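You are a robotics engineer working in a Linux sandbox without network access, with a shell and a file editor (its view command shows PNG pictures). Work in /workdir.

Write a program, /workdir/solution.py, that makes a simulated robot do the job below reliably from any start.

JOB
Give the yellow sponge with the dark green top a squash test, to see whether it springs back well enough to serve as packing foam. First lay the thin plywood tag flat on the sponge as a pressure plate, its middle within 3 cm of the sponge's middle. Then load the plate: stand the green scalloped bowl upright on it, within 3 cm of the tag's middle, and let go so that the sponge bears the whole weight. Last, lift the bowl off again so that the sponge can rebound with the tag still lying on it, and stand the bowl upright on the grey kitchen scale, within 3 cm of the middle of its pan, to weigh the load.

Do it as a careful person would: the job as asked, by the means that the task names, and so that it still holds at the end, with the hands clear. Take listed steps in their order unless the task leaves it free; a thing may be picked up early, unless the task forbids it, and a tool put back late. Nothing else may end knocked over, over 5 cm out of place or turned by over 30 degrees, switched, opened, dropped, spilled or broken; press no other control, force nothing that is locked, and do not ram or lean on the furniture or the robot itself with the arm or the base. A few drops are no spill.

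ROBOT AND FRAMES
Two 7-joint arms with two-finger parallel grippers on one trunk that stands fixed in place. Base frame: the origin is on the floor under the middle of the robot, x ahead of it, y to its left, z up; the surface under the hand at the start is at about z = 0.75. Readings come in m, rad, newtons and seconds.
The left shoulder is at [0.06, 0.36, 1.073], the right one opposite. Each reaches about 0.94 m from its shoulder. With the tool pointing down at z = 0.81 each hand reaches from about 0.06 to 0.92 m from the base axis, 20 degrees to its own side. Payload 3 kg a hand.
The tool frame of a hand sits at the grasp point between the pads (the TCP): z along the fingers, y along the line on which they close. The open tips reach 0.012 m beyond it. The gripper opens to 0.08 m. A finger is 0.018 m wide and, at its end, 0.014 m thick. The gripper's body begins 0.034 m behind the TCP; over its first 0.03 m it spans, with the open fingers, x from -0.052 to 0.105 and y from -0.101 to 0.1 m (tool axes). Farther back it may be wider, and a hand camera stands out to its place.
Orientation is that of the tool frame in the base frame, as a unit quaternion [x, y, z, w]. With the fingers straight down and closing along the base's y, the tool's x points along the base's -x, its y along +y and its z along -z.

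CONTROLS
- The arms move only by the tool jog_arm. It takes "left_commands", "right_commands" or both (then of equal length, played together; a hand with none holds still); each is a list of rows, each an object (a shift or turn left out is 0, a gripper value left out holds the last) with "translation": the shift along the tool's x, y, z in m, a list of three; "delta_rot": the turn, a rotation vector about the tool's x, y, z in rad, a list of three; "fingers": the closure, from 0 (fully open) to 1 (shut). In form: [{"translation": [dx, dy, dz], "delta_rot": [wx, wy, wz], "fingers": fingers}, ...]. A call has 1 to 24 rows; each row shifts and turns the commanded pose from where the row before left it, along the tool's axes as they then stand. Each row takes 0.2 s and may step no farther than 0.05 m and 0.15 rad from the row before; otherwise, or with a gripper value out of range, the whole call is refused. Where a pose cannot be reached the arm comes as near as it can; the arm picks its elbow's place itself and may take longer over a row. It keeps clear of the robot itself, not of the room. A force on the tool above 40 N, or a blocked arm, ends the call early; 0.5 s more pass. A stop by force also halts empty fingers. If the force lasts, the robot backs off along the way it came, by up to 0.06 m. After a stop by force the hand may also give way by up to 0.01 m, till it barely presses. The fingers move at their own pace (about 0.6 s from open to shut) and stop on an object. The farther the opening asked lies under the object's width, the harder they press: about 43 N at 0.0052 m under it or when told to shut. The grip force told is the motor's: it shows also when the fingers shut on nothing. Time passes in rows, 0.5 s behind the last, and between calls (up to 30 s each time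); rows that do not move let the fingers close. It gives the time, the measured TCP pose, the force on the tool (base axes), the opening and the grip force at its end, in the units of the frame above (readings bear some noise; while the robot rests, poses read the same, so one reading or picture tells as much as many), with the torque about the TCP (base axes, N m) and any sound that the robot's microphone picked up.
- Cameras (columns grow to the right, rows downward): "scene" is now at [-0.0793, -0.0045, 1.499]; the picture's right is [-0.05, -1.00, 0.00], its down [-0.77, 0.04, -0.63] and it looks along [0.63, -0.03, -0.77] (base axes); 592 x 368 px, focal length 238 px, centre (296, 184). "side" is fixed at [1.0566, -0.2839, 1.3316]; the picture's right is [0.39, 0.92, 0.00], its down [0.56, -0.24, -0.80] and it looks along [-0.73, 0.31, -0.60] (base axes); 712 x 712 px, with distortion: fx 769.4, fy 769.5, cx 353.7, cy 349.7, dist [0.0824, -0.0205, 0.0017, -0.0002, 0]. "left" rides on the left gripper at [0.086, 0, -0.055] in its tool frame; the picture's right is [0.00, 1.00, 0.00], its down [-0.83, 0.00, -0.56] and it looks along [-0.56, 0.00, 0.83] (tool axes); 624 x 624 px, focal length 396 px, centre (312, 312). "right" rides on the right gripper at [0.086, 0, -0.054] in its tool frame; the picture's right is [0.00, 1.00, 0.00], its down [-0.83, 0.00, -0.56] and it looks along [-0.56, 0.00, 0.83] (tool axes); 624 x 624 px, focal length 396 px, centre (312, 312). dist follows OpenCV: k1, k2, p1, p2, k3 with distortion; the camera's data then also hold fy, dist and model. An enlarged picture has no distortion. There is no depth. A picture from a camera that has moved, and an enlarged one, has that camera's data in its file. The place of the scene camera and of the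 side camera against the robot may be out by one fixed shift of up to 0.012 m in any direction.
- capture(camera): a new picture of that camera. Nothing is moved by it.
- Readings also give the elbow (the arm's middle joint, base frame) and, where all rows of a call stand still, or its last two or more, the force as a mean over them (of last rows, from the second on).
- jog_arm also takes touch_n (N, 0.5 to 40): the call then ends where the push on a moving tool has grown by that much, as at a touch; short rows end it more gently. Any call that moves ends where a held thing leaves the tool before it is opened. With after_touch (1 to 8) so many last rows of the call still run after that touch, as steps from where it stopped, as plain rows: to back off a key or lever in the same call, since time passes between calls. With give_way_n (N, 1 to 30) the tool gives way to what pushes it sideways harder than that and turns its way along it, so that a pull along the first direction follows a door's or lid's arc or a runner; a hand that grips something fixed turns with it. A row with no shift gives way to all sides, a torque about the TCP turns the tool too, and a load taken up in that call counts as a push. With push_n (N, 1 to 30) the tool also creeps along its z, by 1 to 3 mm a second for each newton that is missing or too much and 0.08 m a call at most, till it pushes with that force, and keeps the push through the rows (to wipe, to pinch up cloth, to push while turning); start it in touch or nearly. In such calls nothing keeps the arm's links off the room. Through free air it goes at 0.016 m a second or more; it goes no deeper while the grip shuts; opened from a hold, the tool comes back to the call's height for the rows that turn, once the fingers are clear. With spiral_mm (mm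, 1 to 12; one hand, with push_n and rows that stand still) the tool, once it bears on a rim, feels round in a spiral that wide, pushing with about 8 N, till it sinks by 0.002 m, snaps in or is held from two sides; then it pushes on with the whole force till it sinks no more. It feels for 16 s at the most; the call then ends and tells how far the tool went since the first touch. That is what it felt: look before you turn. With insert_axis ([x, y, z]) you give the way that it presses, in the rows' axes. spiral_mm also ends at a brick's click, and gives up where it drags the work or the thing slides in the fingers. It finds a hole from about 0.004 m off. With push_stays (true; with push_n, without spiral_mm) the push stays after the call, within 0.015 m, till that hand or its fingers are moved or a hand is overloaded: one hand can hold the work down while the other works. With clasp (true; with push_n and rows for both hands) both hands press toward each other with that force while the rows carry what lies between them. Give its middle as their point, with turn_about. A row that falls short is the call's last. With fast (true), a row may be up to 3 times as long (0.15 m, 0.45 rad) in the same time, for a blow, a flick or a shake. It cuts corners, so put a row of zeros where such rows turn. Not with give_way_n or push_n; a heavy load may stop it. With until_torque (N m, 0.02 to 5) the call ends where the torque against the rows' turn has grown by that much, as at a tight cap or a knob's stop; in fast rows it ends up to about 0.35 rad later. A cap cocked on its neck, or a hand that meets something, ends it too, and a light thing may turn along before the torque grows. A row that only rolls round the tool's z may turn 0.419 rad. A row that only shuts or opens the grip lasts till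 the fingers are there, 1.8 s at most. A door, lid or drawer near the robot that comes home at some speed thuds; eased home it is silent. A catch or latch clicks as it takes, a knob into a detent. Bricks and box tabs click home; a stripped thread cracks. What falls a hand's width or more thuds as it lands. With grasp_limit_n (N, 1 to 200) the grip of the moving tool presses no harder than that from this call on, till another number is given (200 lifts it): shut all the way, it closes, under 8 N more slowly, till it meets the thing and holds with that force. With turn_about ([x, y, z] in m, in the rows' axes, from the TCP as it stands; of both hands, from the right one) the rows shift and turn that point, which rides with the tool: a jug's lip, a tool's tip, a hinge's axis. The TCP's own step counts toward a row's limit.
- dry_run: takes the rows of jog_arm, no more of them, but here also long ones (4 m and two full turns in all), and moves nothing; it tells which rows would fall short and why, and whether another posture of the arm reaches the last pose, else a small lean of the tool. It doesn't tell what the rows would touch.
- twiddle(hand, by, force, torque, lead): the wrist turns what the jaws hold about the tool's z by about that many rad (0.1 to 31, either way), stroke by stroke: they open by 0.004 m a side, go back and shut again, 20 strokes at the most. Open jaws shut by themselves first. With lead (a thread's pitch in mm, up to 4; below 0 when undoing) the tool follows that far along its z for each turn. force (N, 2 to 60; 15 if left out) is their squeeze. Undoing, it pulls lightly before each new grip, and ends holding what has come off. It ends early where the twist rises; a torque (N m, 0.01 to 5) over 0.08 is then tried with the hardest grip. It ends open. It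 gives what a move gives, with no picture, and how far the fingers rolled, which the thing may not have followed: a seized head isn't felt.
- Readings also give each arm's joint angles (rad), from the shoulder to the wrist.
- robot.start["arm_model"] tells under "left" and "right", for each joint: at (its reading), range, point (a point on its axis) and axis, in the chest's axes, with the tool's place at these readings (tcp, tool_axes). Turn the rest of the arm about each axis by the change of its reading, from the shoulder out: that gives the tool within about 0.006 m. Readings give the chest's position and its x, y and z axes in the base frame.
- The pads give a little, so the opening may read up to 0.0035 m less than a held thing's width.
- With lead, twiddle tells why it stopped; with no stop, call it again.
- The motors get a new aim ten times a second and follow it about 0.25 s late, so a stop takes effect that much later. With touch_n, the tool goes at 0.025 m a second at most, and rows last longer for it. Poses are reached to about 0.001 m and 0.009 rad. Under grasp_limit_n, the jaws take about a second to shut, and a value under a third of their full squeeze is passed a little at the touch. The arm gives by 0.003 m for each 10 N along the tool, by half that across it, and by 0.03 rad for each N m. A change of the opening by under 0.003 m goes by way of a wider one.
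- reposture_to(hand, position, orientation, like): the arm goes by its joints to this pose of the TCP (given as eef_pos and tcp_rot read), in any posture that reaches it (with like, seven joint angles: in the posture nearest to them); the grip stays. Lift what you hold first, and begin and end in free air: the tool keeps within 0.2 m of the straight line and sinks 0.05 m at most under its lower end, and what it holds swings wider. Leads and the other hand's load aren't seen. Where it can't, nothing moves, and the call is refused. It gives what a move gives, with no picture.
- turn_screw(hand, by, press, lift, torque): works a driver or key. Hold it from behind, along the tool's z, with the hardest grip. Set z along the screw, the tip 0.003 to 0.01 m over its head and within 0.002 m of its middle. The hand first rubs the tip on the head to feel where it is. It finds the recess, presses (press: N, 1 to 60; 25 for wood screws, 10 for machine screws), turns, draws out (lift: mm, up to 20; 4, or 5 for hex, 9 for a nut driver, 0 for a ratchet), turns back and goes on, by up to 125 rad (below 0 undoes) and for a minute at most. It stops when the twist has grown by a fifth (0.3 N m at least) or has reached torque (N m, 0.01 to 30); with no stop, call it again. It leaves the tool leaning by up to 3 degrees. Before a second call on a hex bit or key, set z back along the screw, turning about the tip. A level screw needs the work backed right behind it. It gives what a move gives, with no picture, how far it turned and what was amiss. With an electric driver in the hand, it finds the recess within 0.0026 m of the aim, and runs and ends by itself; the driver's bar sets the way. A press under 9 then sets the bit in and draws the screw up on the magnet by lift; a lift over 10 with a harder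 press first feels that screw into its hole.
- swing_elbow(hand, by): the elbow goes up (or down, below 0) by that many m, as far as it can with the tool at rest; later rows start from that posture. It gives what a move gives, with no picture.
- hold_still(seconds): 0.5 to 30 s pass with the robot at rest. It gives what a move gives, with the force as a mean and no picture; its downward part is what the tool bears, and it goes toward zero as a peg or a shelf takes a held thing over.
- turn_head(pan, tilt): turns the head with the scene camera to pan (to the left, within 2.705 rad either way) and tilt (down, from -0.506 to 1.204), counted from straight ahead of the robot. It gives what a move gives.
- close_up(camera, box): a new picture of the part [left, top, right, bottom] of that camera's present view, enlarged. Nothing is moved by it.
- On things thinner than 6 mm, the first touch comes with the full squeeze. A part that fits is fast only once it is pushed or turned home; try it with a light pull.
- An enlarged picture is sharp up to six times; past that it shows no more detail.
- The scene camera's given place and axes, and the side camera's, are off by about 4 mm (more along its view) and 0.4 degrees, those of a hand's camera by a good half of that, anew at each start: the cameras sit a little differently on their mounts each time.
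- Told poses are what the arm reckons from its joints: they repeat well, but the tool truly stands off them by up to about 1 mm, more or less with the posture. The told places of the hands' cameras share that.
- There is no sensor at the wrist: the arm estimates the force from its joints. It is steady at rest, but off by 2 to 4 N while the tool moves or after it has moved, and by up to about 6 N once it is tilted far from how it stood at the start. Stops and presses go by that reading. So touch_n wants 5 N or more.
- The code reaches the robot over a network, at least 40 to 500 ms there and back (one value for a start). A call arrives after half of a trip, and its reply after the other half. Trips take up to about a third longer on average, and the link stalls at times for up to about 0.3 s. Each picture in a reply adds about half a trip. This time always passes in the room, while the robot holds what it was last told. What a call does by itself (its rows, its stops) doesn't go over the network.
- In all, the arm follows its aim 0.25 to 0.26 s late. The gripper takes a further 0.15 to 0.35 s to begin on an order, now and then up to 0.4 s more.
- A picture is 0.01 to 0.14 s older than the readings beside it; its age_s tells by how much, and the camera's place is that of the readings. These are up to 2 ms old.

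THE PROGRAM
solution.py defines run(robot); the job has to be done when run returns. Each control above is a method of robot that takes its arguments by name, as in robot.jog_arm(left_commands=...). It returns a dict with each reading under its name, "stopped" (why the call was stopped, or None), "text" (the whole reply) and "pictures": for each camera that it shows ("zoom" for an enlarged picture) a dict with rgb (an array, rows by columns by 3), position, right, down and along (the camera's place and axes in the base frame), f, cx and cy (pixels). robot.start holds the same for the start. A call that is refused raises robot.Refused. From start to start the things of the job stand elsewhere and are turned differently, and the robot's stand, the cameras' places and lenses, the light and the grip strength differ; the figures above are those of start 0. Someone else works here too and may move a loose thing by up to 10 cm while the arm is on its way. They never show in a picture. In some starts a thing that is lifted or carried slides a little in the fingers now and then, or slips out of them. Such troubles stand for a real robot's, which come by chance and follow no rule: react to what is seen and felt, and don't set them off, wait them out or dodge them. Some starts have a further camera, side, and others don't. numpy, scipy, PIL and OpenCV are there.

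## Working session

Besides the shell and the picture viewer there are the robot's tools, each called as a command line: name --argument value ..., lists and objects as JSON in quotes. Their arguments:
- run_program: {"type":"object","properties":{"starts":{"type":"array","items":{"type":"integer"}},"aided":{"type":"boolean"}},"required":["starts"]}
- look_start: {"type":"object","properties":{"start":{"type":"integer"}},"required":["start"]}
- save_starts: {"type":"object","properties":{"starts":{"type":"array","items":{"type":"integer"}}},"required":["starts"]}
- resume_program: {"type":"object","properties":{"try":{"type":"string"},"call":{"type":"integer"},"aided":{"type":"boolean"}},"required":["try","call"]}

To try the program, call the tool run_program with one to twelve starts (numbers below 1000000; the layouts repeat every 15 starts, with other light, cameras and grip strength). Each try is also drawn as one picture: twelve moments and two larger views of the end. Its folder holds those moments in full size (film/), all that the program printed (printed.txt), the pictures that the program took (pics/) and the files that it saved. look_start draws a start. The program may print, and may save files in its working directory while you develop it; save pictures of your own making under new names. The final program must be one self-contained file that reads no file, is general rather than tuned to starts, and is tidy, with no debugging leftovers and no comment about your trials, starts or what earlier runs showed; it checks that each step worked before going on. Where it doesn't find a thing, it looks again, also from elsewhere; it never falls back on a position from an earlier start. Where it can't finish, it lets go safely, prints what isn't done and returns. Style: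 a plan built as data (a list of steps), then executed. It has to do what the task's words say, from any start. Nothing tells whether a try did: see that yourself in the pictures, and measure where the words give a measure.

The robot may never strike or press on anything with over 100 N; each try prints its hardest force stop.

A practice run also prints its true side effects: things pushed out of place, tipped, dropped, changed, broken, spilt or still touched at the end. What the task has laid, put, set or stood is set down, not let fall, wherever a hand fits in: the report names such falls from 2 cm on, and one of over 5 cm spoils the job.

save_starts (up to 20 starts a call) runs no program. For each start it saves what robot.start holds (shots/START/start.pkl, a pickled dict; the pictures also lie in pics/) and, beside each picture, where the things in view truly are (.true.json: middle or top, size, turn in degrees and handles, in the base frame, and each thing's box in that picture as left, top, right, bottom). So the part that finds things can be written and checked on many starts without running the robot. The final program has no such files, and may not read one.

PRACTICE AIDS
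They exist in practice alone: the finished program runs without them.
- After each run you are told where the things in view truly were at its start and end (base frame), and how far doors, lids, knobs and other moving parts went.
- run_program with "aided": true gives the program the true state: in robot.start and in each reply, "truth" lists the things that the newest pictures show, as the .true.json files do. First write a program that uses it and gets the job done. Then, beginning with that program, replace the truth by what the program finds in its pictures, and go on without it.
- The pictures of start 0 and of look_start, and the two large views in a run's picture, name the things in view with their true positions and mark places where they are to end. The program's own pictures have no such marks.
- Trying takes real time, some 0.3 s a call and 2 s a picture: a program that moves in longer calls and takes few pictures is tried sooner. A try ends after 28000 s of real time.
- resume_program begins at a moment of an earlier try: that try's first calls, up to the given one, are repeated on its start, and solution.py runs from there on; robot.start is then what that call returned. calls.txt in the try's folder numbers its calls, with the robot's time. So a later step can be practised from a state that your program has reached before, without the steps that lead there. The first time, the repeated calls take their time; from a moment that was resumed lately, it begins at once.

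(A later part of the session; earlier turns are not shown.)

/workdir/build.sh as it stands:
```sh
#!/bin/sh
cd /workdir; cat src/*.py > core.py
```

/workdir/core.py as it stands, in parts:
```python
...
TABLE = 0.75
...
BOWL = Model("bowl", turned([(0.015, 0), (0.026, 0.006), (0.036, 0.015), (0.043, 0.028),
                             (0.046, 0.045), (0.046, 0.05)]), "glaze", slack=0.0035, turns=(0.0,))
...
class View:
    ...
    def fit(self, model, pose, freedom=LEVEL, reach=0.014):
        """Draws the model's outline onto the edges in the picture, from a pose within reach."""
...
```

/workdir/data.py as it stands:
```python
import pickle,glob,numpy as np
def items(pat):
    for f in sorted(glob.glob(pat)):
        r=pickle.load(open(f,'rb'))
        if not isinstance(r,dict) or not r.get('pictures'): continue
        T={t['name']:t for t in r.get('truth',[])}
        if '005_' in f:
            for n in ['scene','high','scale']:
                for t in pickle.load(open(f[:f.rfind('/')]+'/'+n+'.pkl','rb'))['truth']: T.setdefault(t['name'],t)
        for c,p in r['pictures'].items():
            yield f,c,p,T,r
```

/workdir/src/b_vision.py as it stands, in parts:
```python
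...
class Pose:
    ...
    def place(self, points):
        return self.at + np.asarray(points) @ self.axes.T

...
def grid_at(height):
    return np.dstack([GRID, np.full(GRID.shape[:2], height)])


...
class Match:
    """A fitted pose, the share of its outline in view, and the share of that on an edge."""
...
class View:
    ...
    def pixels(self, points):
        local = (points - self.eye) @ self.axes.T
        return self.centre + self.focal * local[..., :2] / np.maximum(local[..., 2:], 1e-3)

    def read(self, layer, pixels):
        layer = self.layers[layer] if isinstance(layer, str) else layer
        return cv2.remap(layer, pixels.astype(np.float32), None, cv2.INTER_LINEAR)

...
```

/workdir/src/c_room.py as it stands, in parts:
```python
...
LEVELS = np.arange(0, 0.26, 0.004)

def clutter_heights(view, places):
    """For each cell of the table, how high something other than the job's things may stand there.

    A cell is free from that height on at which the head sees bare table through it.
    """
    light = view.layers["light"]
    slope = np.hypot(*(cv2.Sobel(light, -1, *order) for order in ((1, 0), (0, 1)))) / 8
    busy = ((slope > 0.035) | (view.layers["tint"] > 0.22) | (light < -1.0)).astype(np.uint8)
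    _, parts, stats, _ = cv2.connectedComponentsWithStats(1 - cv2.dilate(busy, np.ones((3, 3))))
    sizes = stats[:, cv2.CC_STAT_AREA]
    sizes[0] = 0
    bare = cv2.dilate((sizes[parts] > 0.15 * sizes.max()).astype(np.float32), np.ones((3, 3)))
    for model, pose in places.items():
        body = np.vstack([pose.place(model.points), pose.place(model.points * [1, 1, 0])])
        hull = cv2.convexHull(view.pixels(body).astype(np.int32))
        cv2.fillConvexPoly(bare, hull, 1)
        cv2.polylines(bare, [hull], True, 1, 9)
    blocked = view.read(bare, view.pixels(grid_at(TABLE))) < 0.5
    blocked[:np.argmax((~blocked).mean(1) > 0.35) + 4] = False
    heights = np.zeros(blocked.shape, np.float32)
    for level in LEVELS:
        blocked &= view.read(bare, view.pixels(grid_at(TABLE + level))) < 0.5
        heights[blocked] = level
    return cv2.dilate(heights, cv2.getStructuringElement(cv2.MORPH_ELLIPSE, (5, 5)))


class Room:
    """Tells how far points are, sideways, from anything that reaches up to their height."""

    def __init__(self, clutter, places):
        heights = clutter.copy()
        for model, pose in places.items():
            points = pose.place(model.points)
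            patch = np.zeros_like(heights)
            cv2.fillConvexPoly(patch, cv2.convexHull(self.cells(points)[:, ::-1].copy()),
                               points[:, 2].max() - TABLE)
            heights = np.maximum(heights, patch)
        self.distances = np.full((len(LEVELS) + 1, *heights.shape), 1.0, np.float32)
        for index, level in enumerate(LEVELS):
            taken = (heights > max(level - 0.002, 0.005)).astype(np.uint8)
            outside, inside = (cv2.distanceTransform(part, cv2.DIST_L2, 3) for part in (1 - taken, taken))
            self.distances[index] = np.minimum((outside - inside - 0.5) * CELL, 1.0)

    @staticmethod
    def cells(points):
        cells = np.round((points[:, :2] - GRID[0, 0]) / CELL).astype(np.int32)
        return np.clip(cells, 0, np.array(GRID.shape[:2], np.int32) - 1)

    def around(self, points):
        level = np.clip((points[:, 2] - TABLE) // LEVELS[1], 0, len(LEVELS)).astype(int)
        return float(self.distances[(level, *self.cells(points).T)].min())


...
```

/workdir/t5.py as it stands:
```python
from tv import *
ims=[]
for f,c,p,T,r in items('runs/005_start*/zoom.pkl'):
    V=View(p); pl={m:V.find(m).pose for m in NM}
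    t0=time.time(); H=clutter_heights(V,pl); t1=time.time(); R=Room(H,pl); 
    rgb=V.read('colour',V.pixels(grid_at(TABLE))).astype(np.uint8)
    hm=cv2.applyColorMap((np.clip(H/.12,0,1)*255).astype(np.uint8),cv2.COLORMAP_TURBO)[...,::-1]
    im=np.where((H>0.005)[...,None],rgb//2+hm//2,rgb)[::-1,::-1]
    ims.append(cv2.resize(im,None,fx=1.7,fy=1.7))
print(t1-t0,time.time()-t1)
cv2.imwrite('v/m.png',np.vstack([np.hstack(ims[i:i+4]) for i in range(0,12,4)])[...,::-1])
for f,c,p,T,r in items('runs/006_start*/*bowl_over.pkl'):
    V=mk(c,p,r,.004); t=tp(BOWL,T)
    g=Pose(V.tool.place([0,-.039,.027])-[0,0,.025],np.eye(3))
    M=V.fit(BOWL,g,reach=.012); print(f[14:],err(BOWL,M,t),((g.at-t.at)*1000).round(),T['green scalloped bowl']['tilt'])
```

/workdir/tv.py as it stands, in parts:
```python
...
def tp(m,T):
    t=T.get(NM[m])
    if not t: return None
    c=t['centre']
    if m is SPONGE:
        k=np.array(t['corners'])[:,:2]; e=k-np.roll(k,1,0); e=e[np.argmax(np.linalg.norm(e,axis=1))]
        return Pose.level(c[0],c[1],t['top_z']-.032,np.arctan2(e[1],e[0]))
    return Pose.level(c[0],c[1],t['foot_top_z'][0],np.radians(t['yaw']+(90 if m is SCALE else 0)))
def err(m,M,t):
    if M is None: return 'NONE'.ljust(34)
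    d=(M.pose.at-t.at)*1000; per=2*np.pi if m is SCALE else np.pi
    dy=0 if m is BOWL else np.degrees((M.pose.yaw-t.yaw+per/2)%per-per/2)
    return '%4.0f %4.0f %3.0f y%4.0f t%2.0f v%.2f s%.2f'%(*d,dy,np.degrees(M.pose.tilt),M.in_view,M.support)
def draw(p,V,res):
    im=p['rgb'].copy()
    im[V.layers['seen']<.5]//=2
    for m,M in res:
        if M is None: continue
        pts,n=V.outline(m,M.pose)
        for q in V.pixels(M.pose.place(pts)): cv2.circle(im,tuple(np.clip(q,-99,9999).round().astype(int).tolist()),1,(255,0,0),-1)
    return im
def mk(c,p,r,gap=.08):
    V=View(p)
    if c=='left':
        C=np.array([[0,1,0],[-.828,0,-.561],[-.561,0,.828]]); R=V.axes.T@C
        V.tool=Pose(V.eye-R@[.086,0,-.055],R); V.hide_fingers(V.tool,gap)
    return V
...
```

View /workdir/v/m.png

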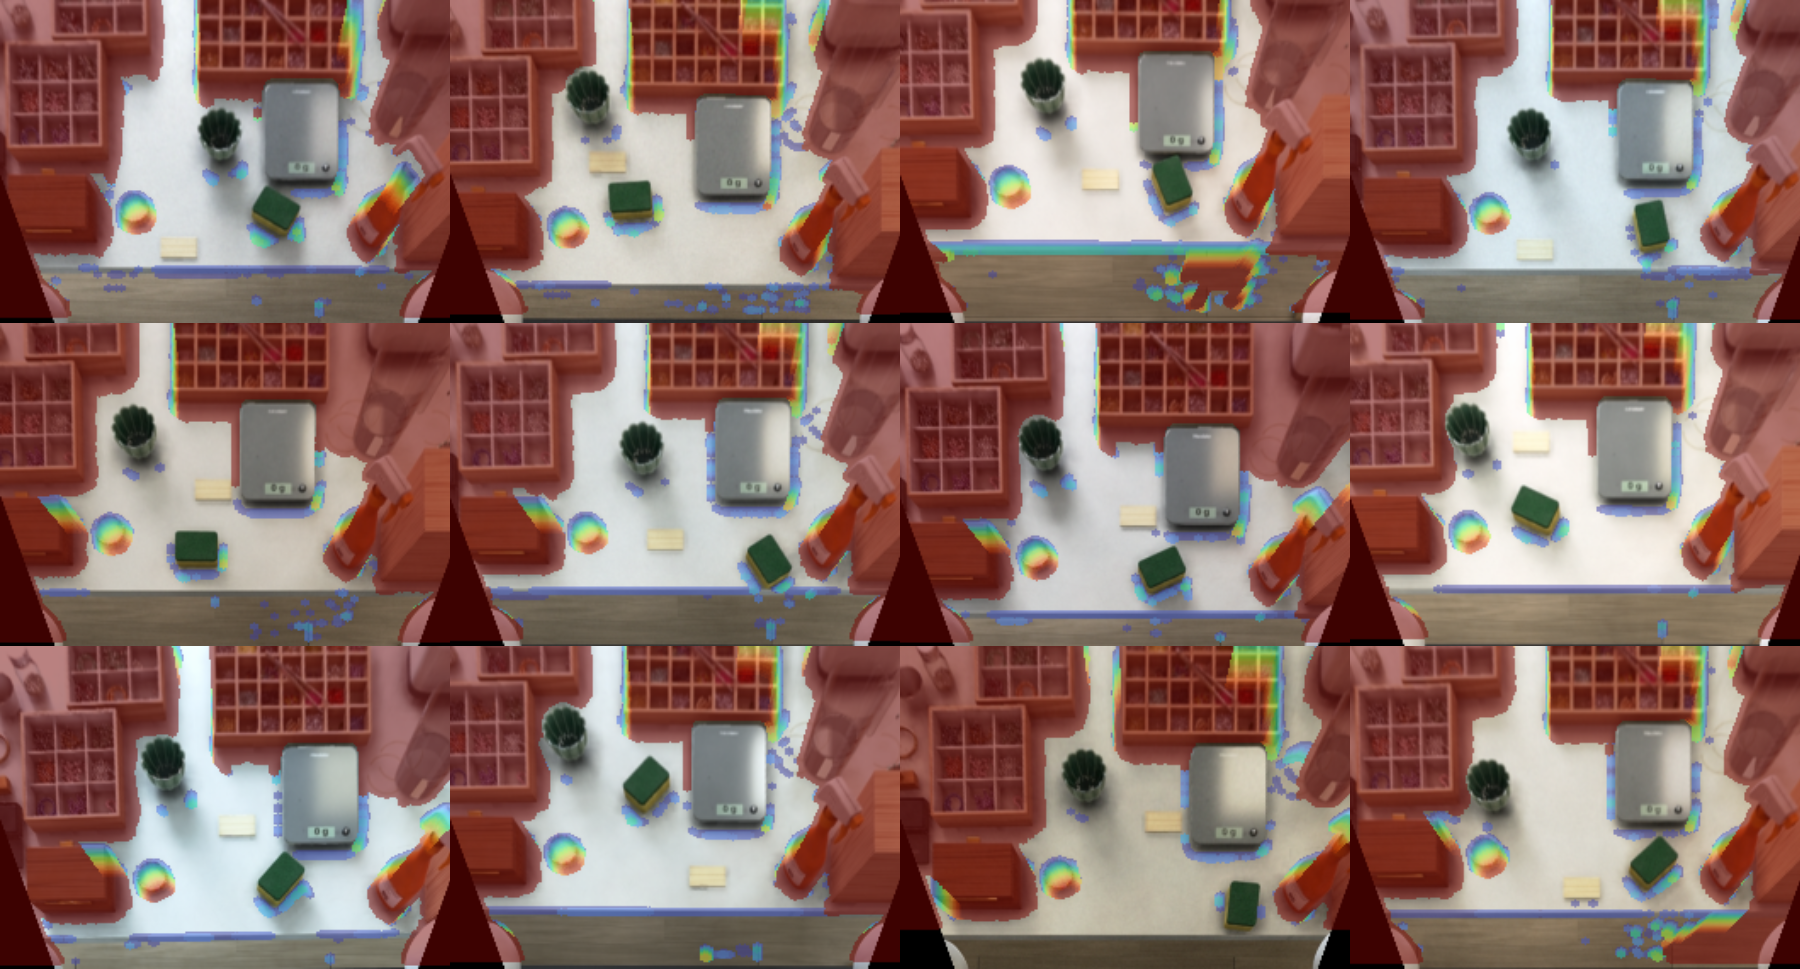

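```bash
cd /workdir && python3 - <<'E'
s=open('src/c_room.py').read()
a=s.index('def clutter_heights');b=s.index('class Room')
s=s[:a]+'''def disc(size):
    return cv2.getStructuringElement(cv2.MORPH_ELLIPSE, (size, size))


def clutter_heights(view, places):
    """For each cell of the table, how high something other than the job's things may stand there.

    One picture tells no heights, so all that is bulky counts as tall, and all that is thin as flat.
    """
    light, tint = view.layers["light"], view.layers["tint"]
    sharp = np.abs(light - cv2.GaussianBlur(light, (0, 0), 1.5)) > 0.035
    busy = cv2.morphologyEx((sharp | (tint > 0.2)).astype(np.uint8), cv2.MORPH_CLOSE, disc(5))
    count, parts, stats, _ = cv2.connectedComponentsWithStats(1 - busy, connectivity=4)
    sizes = stats[:, cv2.CC_STAT_AREA]
    pale = np.bincount(parts.ravel(), light.ravel(), count) > -0.4 * sizes
    bare = ((sizes > 300) & pale & (np.arange(count) > 0))[parts].astype(np.float32)
    for model, pose in places.items():
        body = np.vstack([pose.place(model.points), pose.place(model.points * [1, 1, 0])])
        hull = cv2.convexHull(view.pixels(body).astype(np.int32))
        cv2.fillConvexPoly(bare, hull, 1)
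        cv2.polylines(bare, [hull], True, 1, 15)
    taken = (view.read(bare, view.pixels(grid_at(TABLE))) < 0.5).astype(np.uint8)
    front_edge = np.argmax(taken.mean(1) < 0.65)
    taken[:front_edge + 3] = 0
    bulky = cv2.dilate(cv2.morphologyEx(taken, cv2.MORPH_OPEN, disc(9)), disc(3))
    return np.maximum(bulky * LEVELS[-1], cv2.morphologyEx(taken, cv2.MORPH_OPEN, disc(3)) * 0.01)


'''+s[b:]
open('src/c_room.py','w').write(s)
s=open('t5.py').read(); s=s[:s.index("for f,c,p,T,r in items('runs/006")]; open('t5.py','w').write(s)
E
./build.sh; python3 t5.py
```

```text
0.005181312561035156 0.028636693954467773
```

View /workdir/v/m.png

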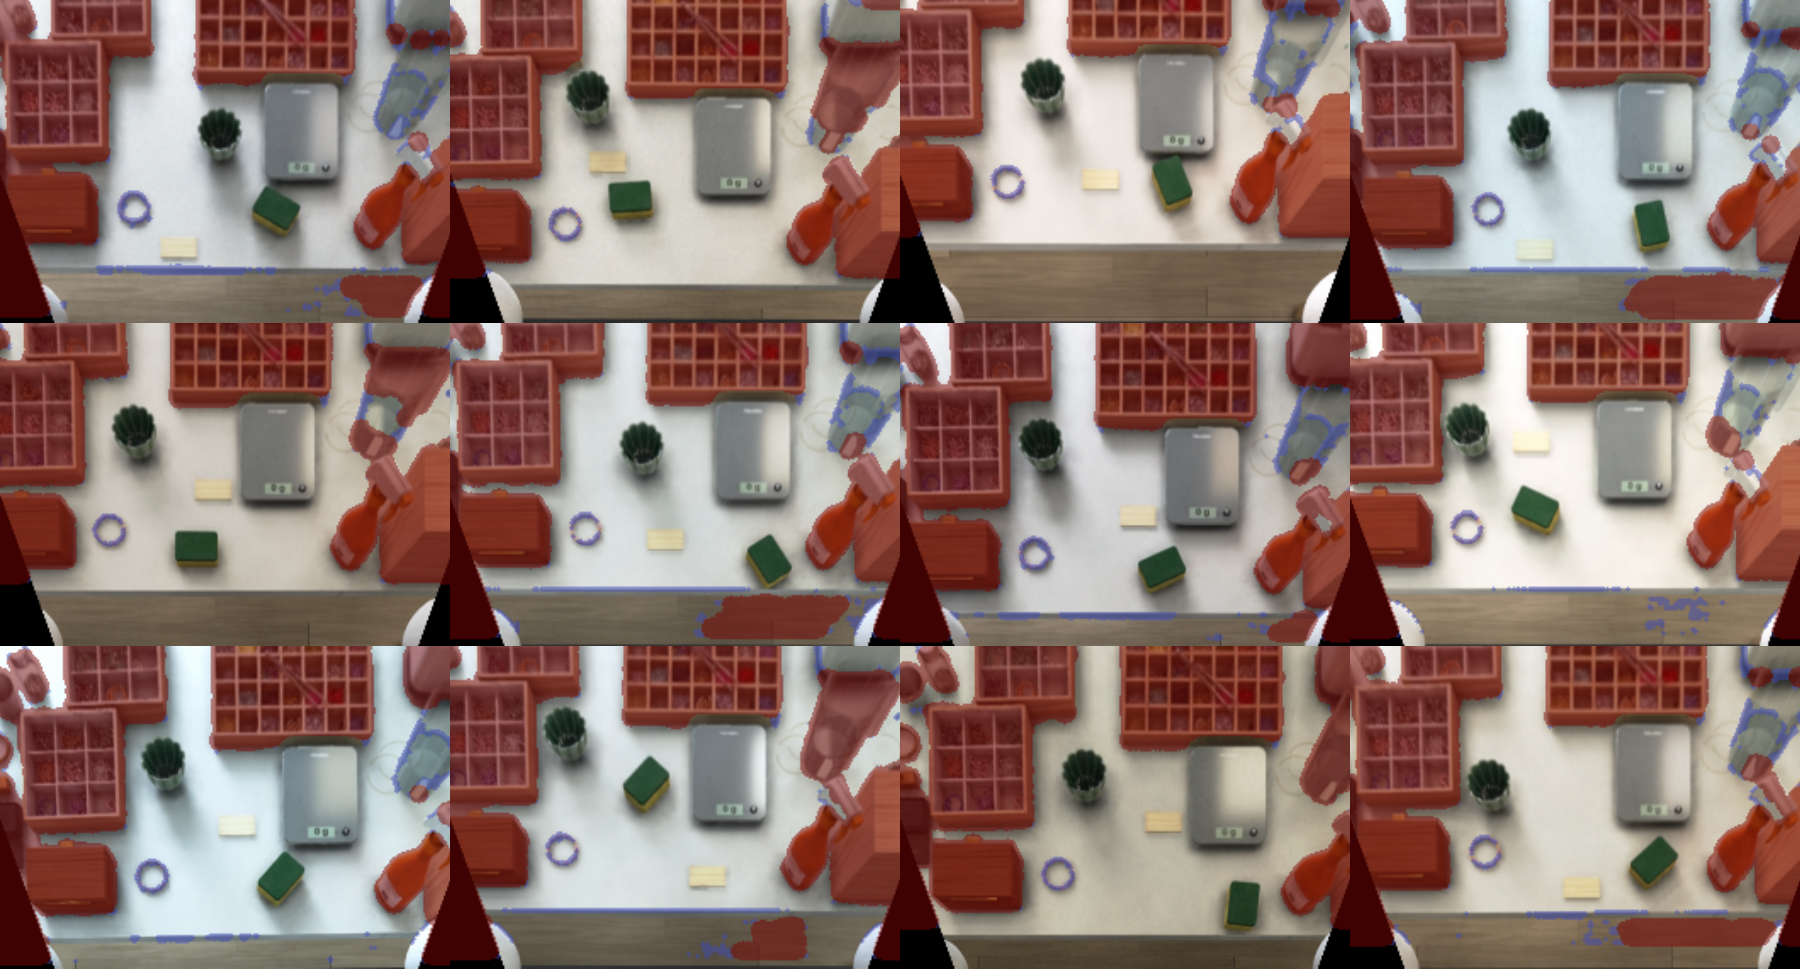

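```bash
cd /workdir && python3 - <<'E'
s=open('src/c_room.py').read()
s=s.replace("busy = cv2.morphologyEx((sharp | (tint > 0.2)).astype(np.uint8), cv2.MORPH_CLOSE, disc(5))","busy = (sharp | (tint > 0.2) | (light < -0.42)).astype(np.uint8)\n    busy = cv2.morphologyEx(busy, cv2.MORPH_CLOSE, disc(5))")
s=s.replace("""    count, parts, stats, _ = cv2.connectedComponentsWithStats(1 - busy, connectivity=4)
    sizes = stats[:, cv2.CC_STAT_AREA]
    pale = np.bincount(parts.ravel(), light.ravel(), count) > -0.4 * sizes
    bare = ((sizes > 300) & pale & (np.arange(count) > 0))[parts].astype(np.float32)
""","""    bare = cv2.morphologyEx(1 - busy, cv2.MORPH_OPEN, disc(11)).astype(np.float32)
""")
open('src/c_room.py','w').write(s)
E
./build.sh; python3 t5.py
```

```text
0.0038230419158935547 0.029113054275512695
```

View /workdir/v/m.png

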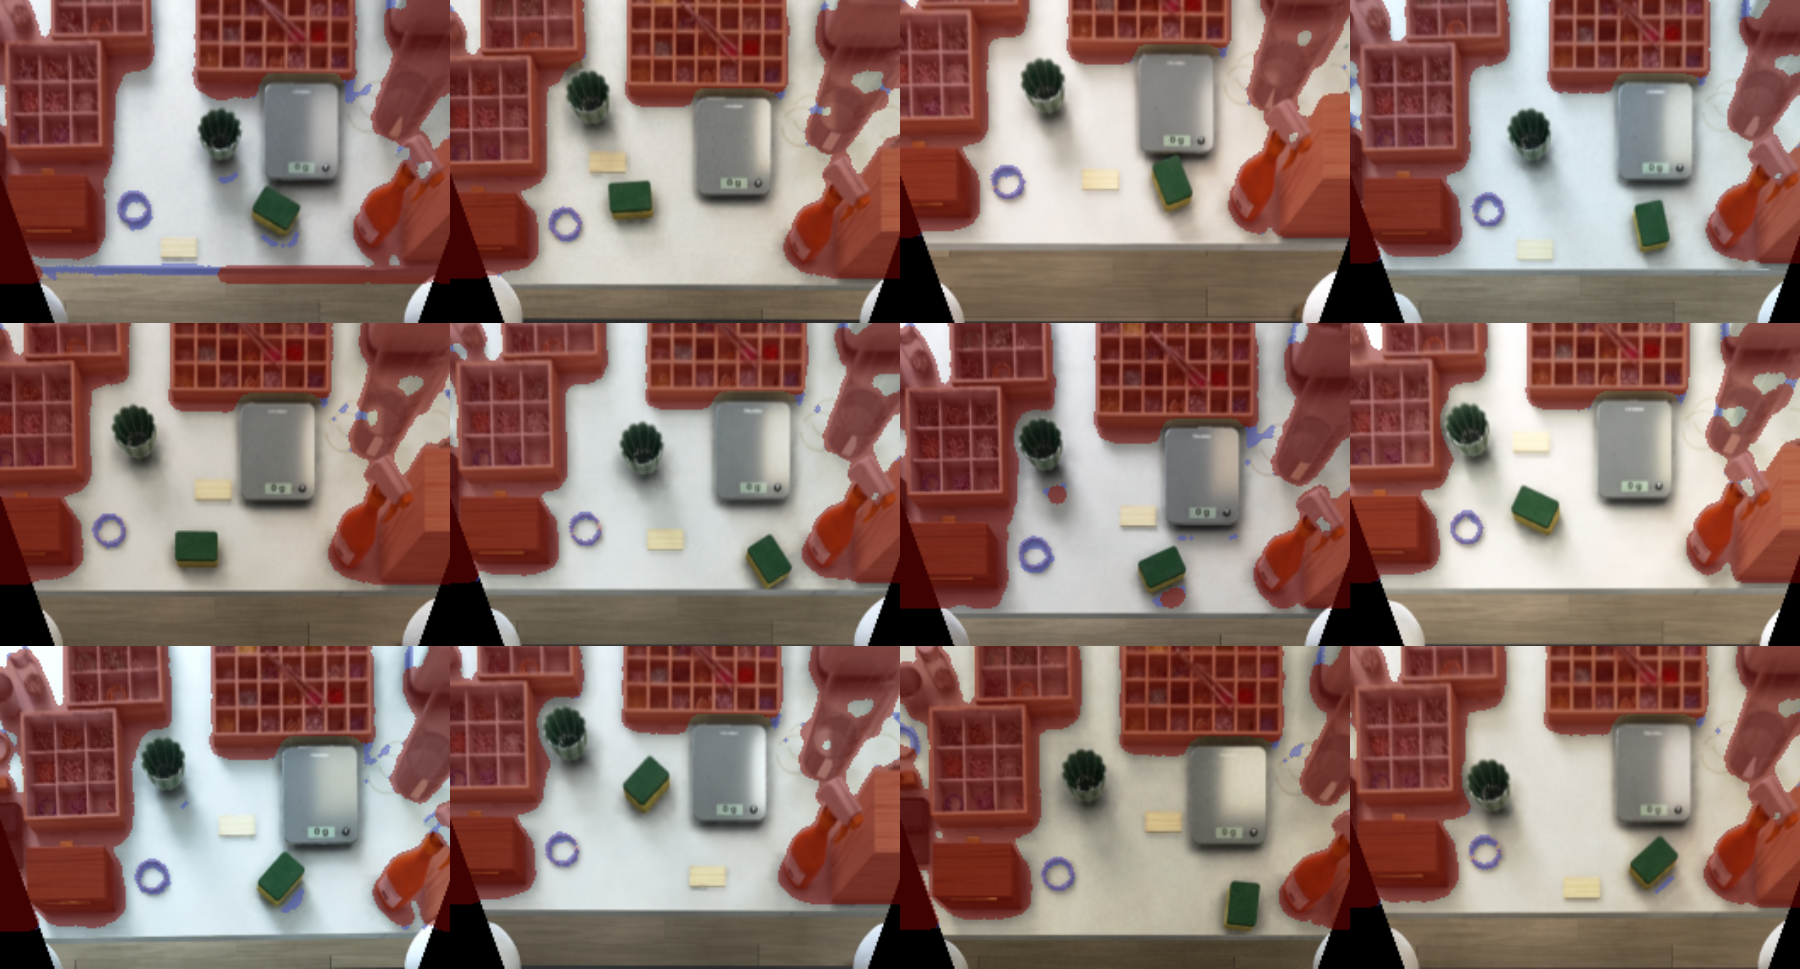

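```bash
cd /workdir && python3 - <<'E'
s=open('src/c_room.py').read()
s=s.replace("busy = (sharp | (tint > 0.2) | (light < -0.42)).astype(np.uint8)\n    busy = cv2.morphologyEx(busy, cv2.MORPH_CLOSE, disc(5))","""beside_edge = cv2.dilate(sharp.astype(np.uint8), disc(15)) > 0
    busy = (sharp | (tint > 0.2) | (beside_edge & (light < -0.42))).astype(np.uint8)
    busy = cv2.morphologyEx(busy, cv2.MORPH_CLOSE, disc(5))""")
s=s.replace("""    front_edge = np.argmax(taken.mean(1) < 0.65)
    taken[:front_edge + 3] = 0
""","""    pale = view.read("light", view.pixels(grid_at(TABLE))) > -0.3
    front_edge = np.argmax((pale & (taken == 0)).mean(1) > 0.3)
    taken[:front_edge + 3] = 0
""")
open('src/c_room.py','w').write(s)
E
./build.sh; python3 t5.py
```

```text
0.005344390869140625 0.027683258056640625
```

View /workdir/v/m.png

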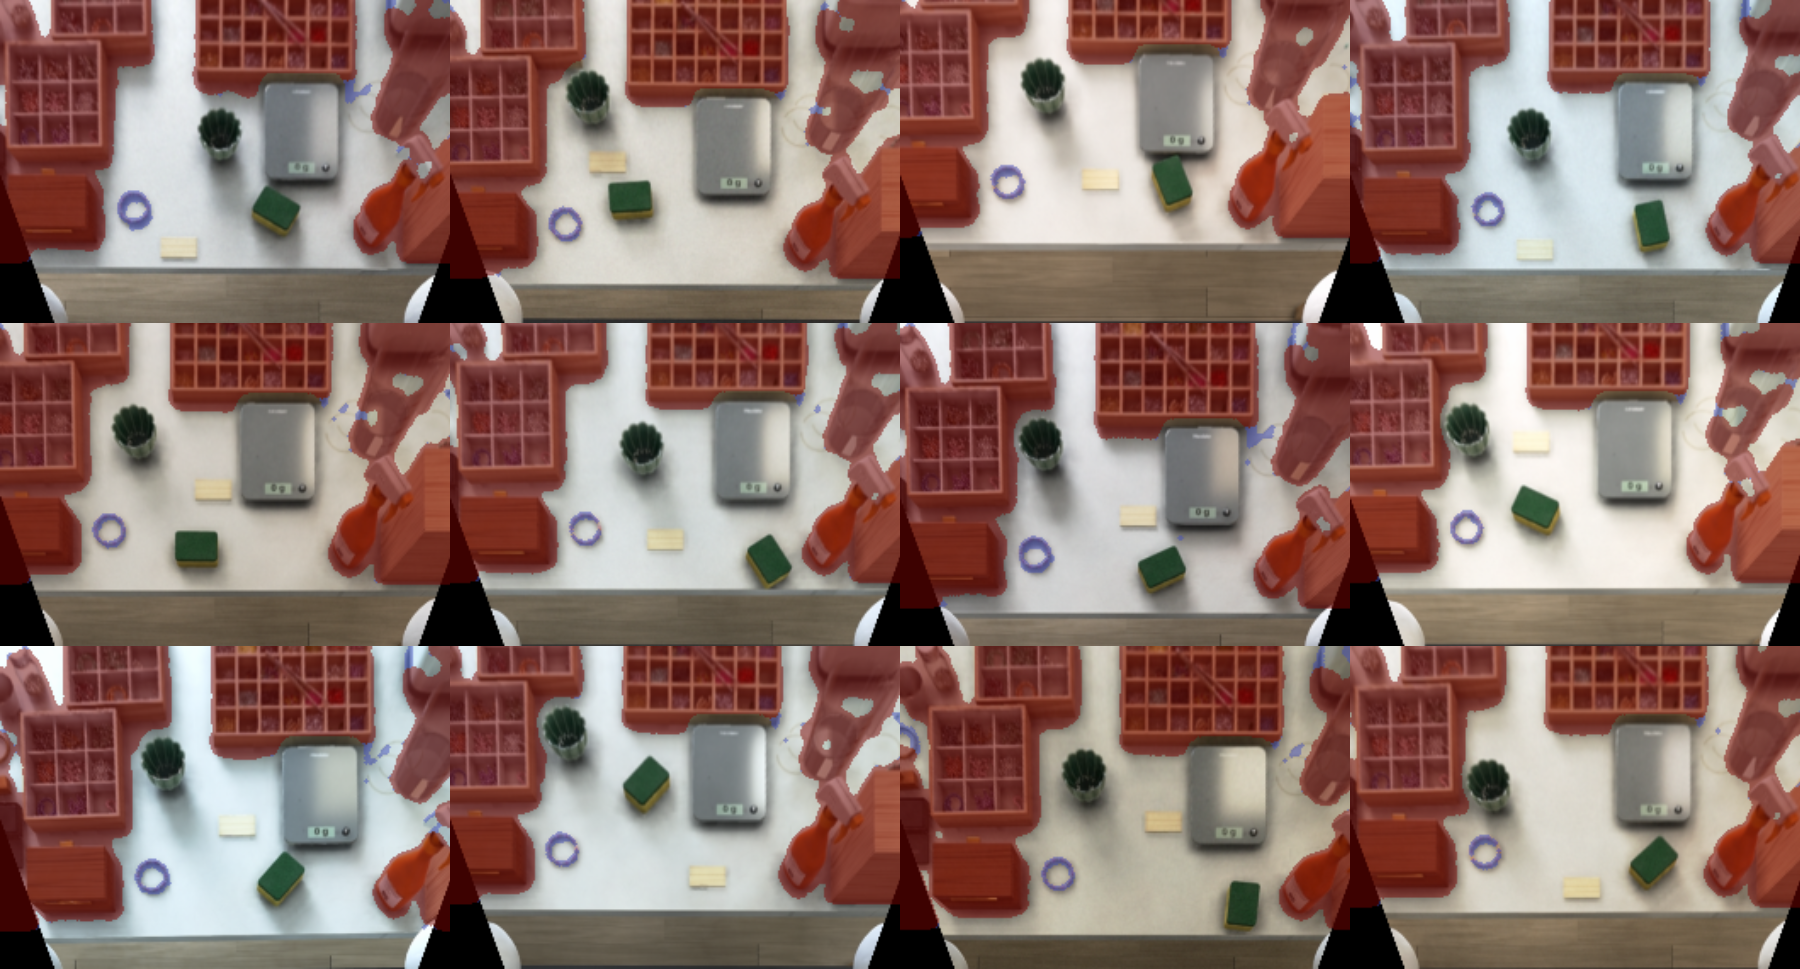

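```bash
cd /workdir && for i in 0 2 4 6 7 9 11 12 13 14; do echo -n "$i: "; grep -E "^bowl_(held|over) " runs/006_start$i/log.txt | grep -o "gap=[0-9.]*" | sort -u | tr '\n' ' '; echo; done; grep -h -A3 "left the tool" runs/006_start7/log.txt | cut -c1-200 | head -12; grep -h "gap=-\?0.000" runs/006_start*/log.txt | grep -o "gap=[-0-9.]*" | sort | uniq -c; python3 - <<'E'
import pickle
s=pickle.load(open('shots/0/start.pkl','rb'))
for h in ('left','right'):
    m=s['arm_model'][h]
    print(h,m if len(str(m))<1500 else str(m)[:1500])
E
```

```text
0: gap=0.0033 
2: gap=0.0034 
4: gap=0.0038 gap=0.0042 
6: gap=0.0056 
7: gap=0.0033 gap=0.0035 gap=0.0051 gap=0.0053 
9: gap=0.0053 gap=0.0055 
11: gap=0.0031 gap=0.0035 
12: gap=0.0031 gap=0.0032 
13: gap=0.0034 gap=0.0042 
14: gap=0.0057 
carry      t=  18.8 p=[0.469 0.02  0.85 ] gap=0.0174 Fz=0.5 |  tag [ 0.417 -0.016  0.751] 90.0 0 | bowl [0.665 0.268 0.775] -108.0 0 | onge [0.57  0.091 0.766]   stopped in row 5 (left hand): the held
stopped in row 5 (left hand): the held thing left the tool; the commanded pose is now the measured one['stopped', 'text', 'time_s', 'chest position', 'chest axes', 'head pan, tilt', 'heard', 'stopped 
carry      t=  20.6 p=[0.57  0.091 0.88 ] gap=0.0000 Fz=-0.7 |  tag [ 0.417 -0.016  0.751] 90.0 0 | bowl [0.665 0.268 0.775] -108.0 0 | onge [0.57  0.091 0.766]   
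tag_over   t=  20.6 p=[0.57  0.091 0.88 ] gap=0.0000 Fz=-0.7 |  tag [ 0.417 -0.016  0.751] 90.0 0 | bowl [0.665 0.268 0.775] -108.0 0 | onge [0.57  0.091 0.766]   
totag      t=  22.4 p=[ 0.417 -0.016  0.9  ] gap=0.0801 Fz=-1.1 |  tag [ 0.417 -0.016  0.751] 90.0 0 | bowl [0.665 0.268 0.775] -108.0 0 | onge [0.57  0.091 0.766]   
--
lift       t=  30.9 p=[ 0.416 -0.016  0.792] gap=0.0176 Fz=0.1 |  tag [ 0.417 -0.015  0.751] 90.0 0 | bowl [0.665 0.268 0.775] -108.0 0 | onge [0.57  0.091 0.766]   stopped in row 2 (left hand): the h
stopped in row 2 (left hand): the held thing left the tool; the commanded pose is now the measured one['stopped', 'text', 'time_s', 'chest position', 'chest axes', 'head pan, tilt', 'stopped in row 2 
tag_held   t=  30.9 p=[ 0.416 -0.016  0.792] gap=0.0176 Fz=0.1 |  tag [ 0.417 -0.015  0.751] 90.0 0 | bowl [0.665 0.268 0.775] -108.0 0 | onge [0.57  0.091 0.766]   
totag      t=  32.8 p=[ 0.417 -0.015  0.9  ] gap=0.0801 Fz=0.5 |  tag [ 0.417 -0.015  0.751] 90.0 0 | bowl [0.665 0.268 0.775] -108.0 0 | onge [0.57  0.091 0.766]   
tag_above  t=  32.8 p=[ 0.417 -0.015  0.9  ] gap=0.0801 Fz=0.5 |  tag [ 0.417 -0.015  0.751] 90.0 0 | bowl [0.665 0.268 0.775] -108.0 0 | onge [0.57  0.091 0.766]   
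--
      8 gap=0.0000
left {'at': [0.20525, 0.13334, 0.11414, 2.14344, -0.02025, 0.86638, 0.33074], 'range': [[-2.86234, 2.86234], [-1.72788, 1.72788], [-2.86234, 2.86234], [0.10472, 3.03687], [-2.86234, 2.86234], [-0.57596, 3.12414], [-3.64774, 2.07694]], 'point': [[0.06, 0.36, 0.0], [0.06, 0.36, 0.0], [0.1011, 0.3514, 0.3132], [0.1788, 0.3257, 0.3023], [0.5064, 0.2147, 0.1162], [0.5064, 0.2147, 0.1162], [0.5895, 0.1861, 0.0091]], 'axis': [[0.0, 0.0, -1.0], [0.2038, 0.979, 0.0], [-0.1302, 0.0271, -0.9911], [0.313, 0.9496, -0.0151], [-0.7201, 0.2477, 0.6482], [0.3255, 0.9456, 0.0003], [0.0006, -0.0005, 1.0]], 'slides': [False, False, False, False, False, False, False], 'tcp': [0.5895, 0.1862, -0.0909], 'tool_axes': [[-1.0, 0.0008, 0.0006], [0.0008, 1.0, 0.0005], [-0.0006, 0.0005, -1.0]]}
right {'at': [0.09006, -0.25936, 0.09477, 2.42339, 0.0288, 0.97599, 0.16511], 'range': [[-2.86234, 2.86234], [-1.72788, 1.72788], [-2.86234, 2.86234], [0.10472, 3.03687], [-2.86234, 2.86234], [-0.57596, 3.12414], [-3.64774, 2.07694]], 'point': [[0.06, -0.36, 0.0], [0.06, -0.36, 0.0], [-0.0207, -0.3673, 0.3054], [0.0576, -0.3524, 0.3265], [0.4166, -0.29, 0.1799], [0.4166, -0.29, 0.1799], [0.5035, -0.2756, 0.073]], 'axis': [[0.0, 0.0, 1.0], [-0.09, 0.9959, 0.0], [-0.2555, -0.0231, 0.9665], [-0.1806, 0.9833, -0.0243], [0.8174, 0.1364, -0.5597], [-0.1648, 0.9863, -0.0005], [0.0009, -0.0003, -1.0]], 'slides': [False, False, False, False, False, False, False], 'tcp': [0.5036, -0.2756, -0.027], 'tool_axes': [[-1.0, -0.0004, -0.0009], [-0.0004, 1.0, -0.0003], [0.0009, -0.0003, -1.0]]}
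```

```bash
cd /workdir && S=420 python3 - <<'E'
import sys; sys.argv=['x']
from tv import *
ims=[]
for f in ['runs/006_start7/12_bowl_pre.pkl','runs/006_start4/10_bowl_pre.pkl','runs/006_start2/17_bowl_pre.pkl','runs/006_start6/07_bowl_above.pkl']:
  for f,c,p,T,r in items(f):
    V=mk(c,p,r,.036); t=tp(BOWL,T); M=V.fit(BOWL,t); print(err(BOWL,M,t))
    im=draw(p,V,[(BOWL,Match(t,0,0))]); a=(np.dstack([V.layers[k] for k in('wood','scourer','glaze')])*255).astype(np.uint8)
    ims.append(np.vstack([im[80:560,:450],a[80:560,:450]]))
cv2.imwrite('v/m.png',np.hstack(ims)[...,::-1])
E
```

```text
   4   -7  -3 y   0 t 0 v0.86 s0.65
   7   -3  -6 y   0 t 0 v0.88 s0.81
  -1    2   6 y   0 t 0 v0.86 s0.93
   6   -5  -5 y   0 t 0 v1.00 s0.96
```

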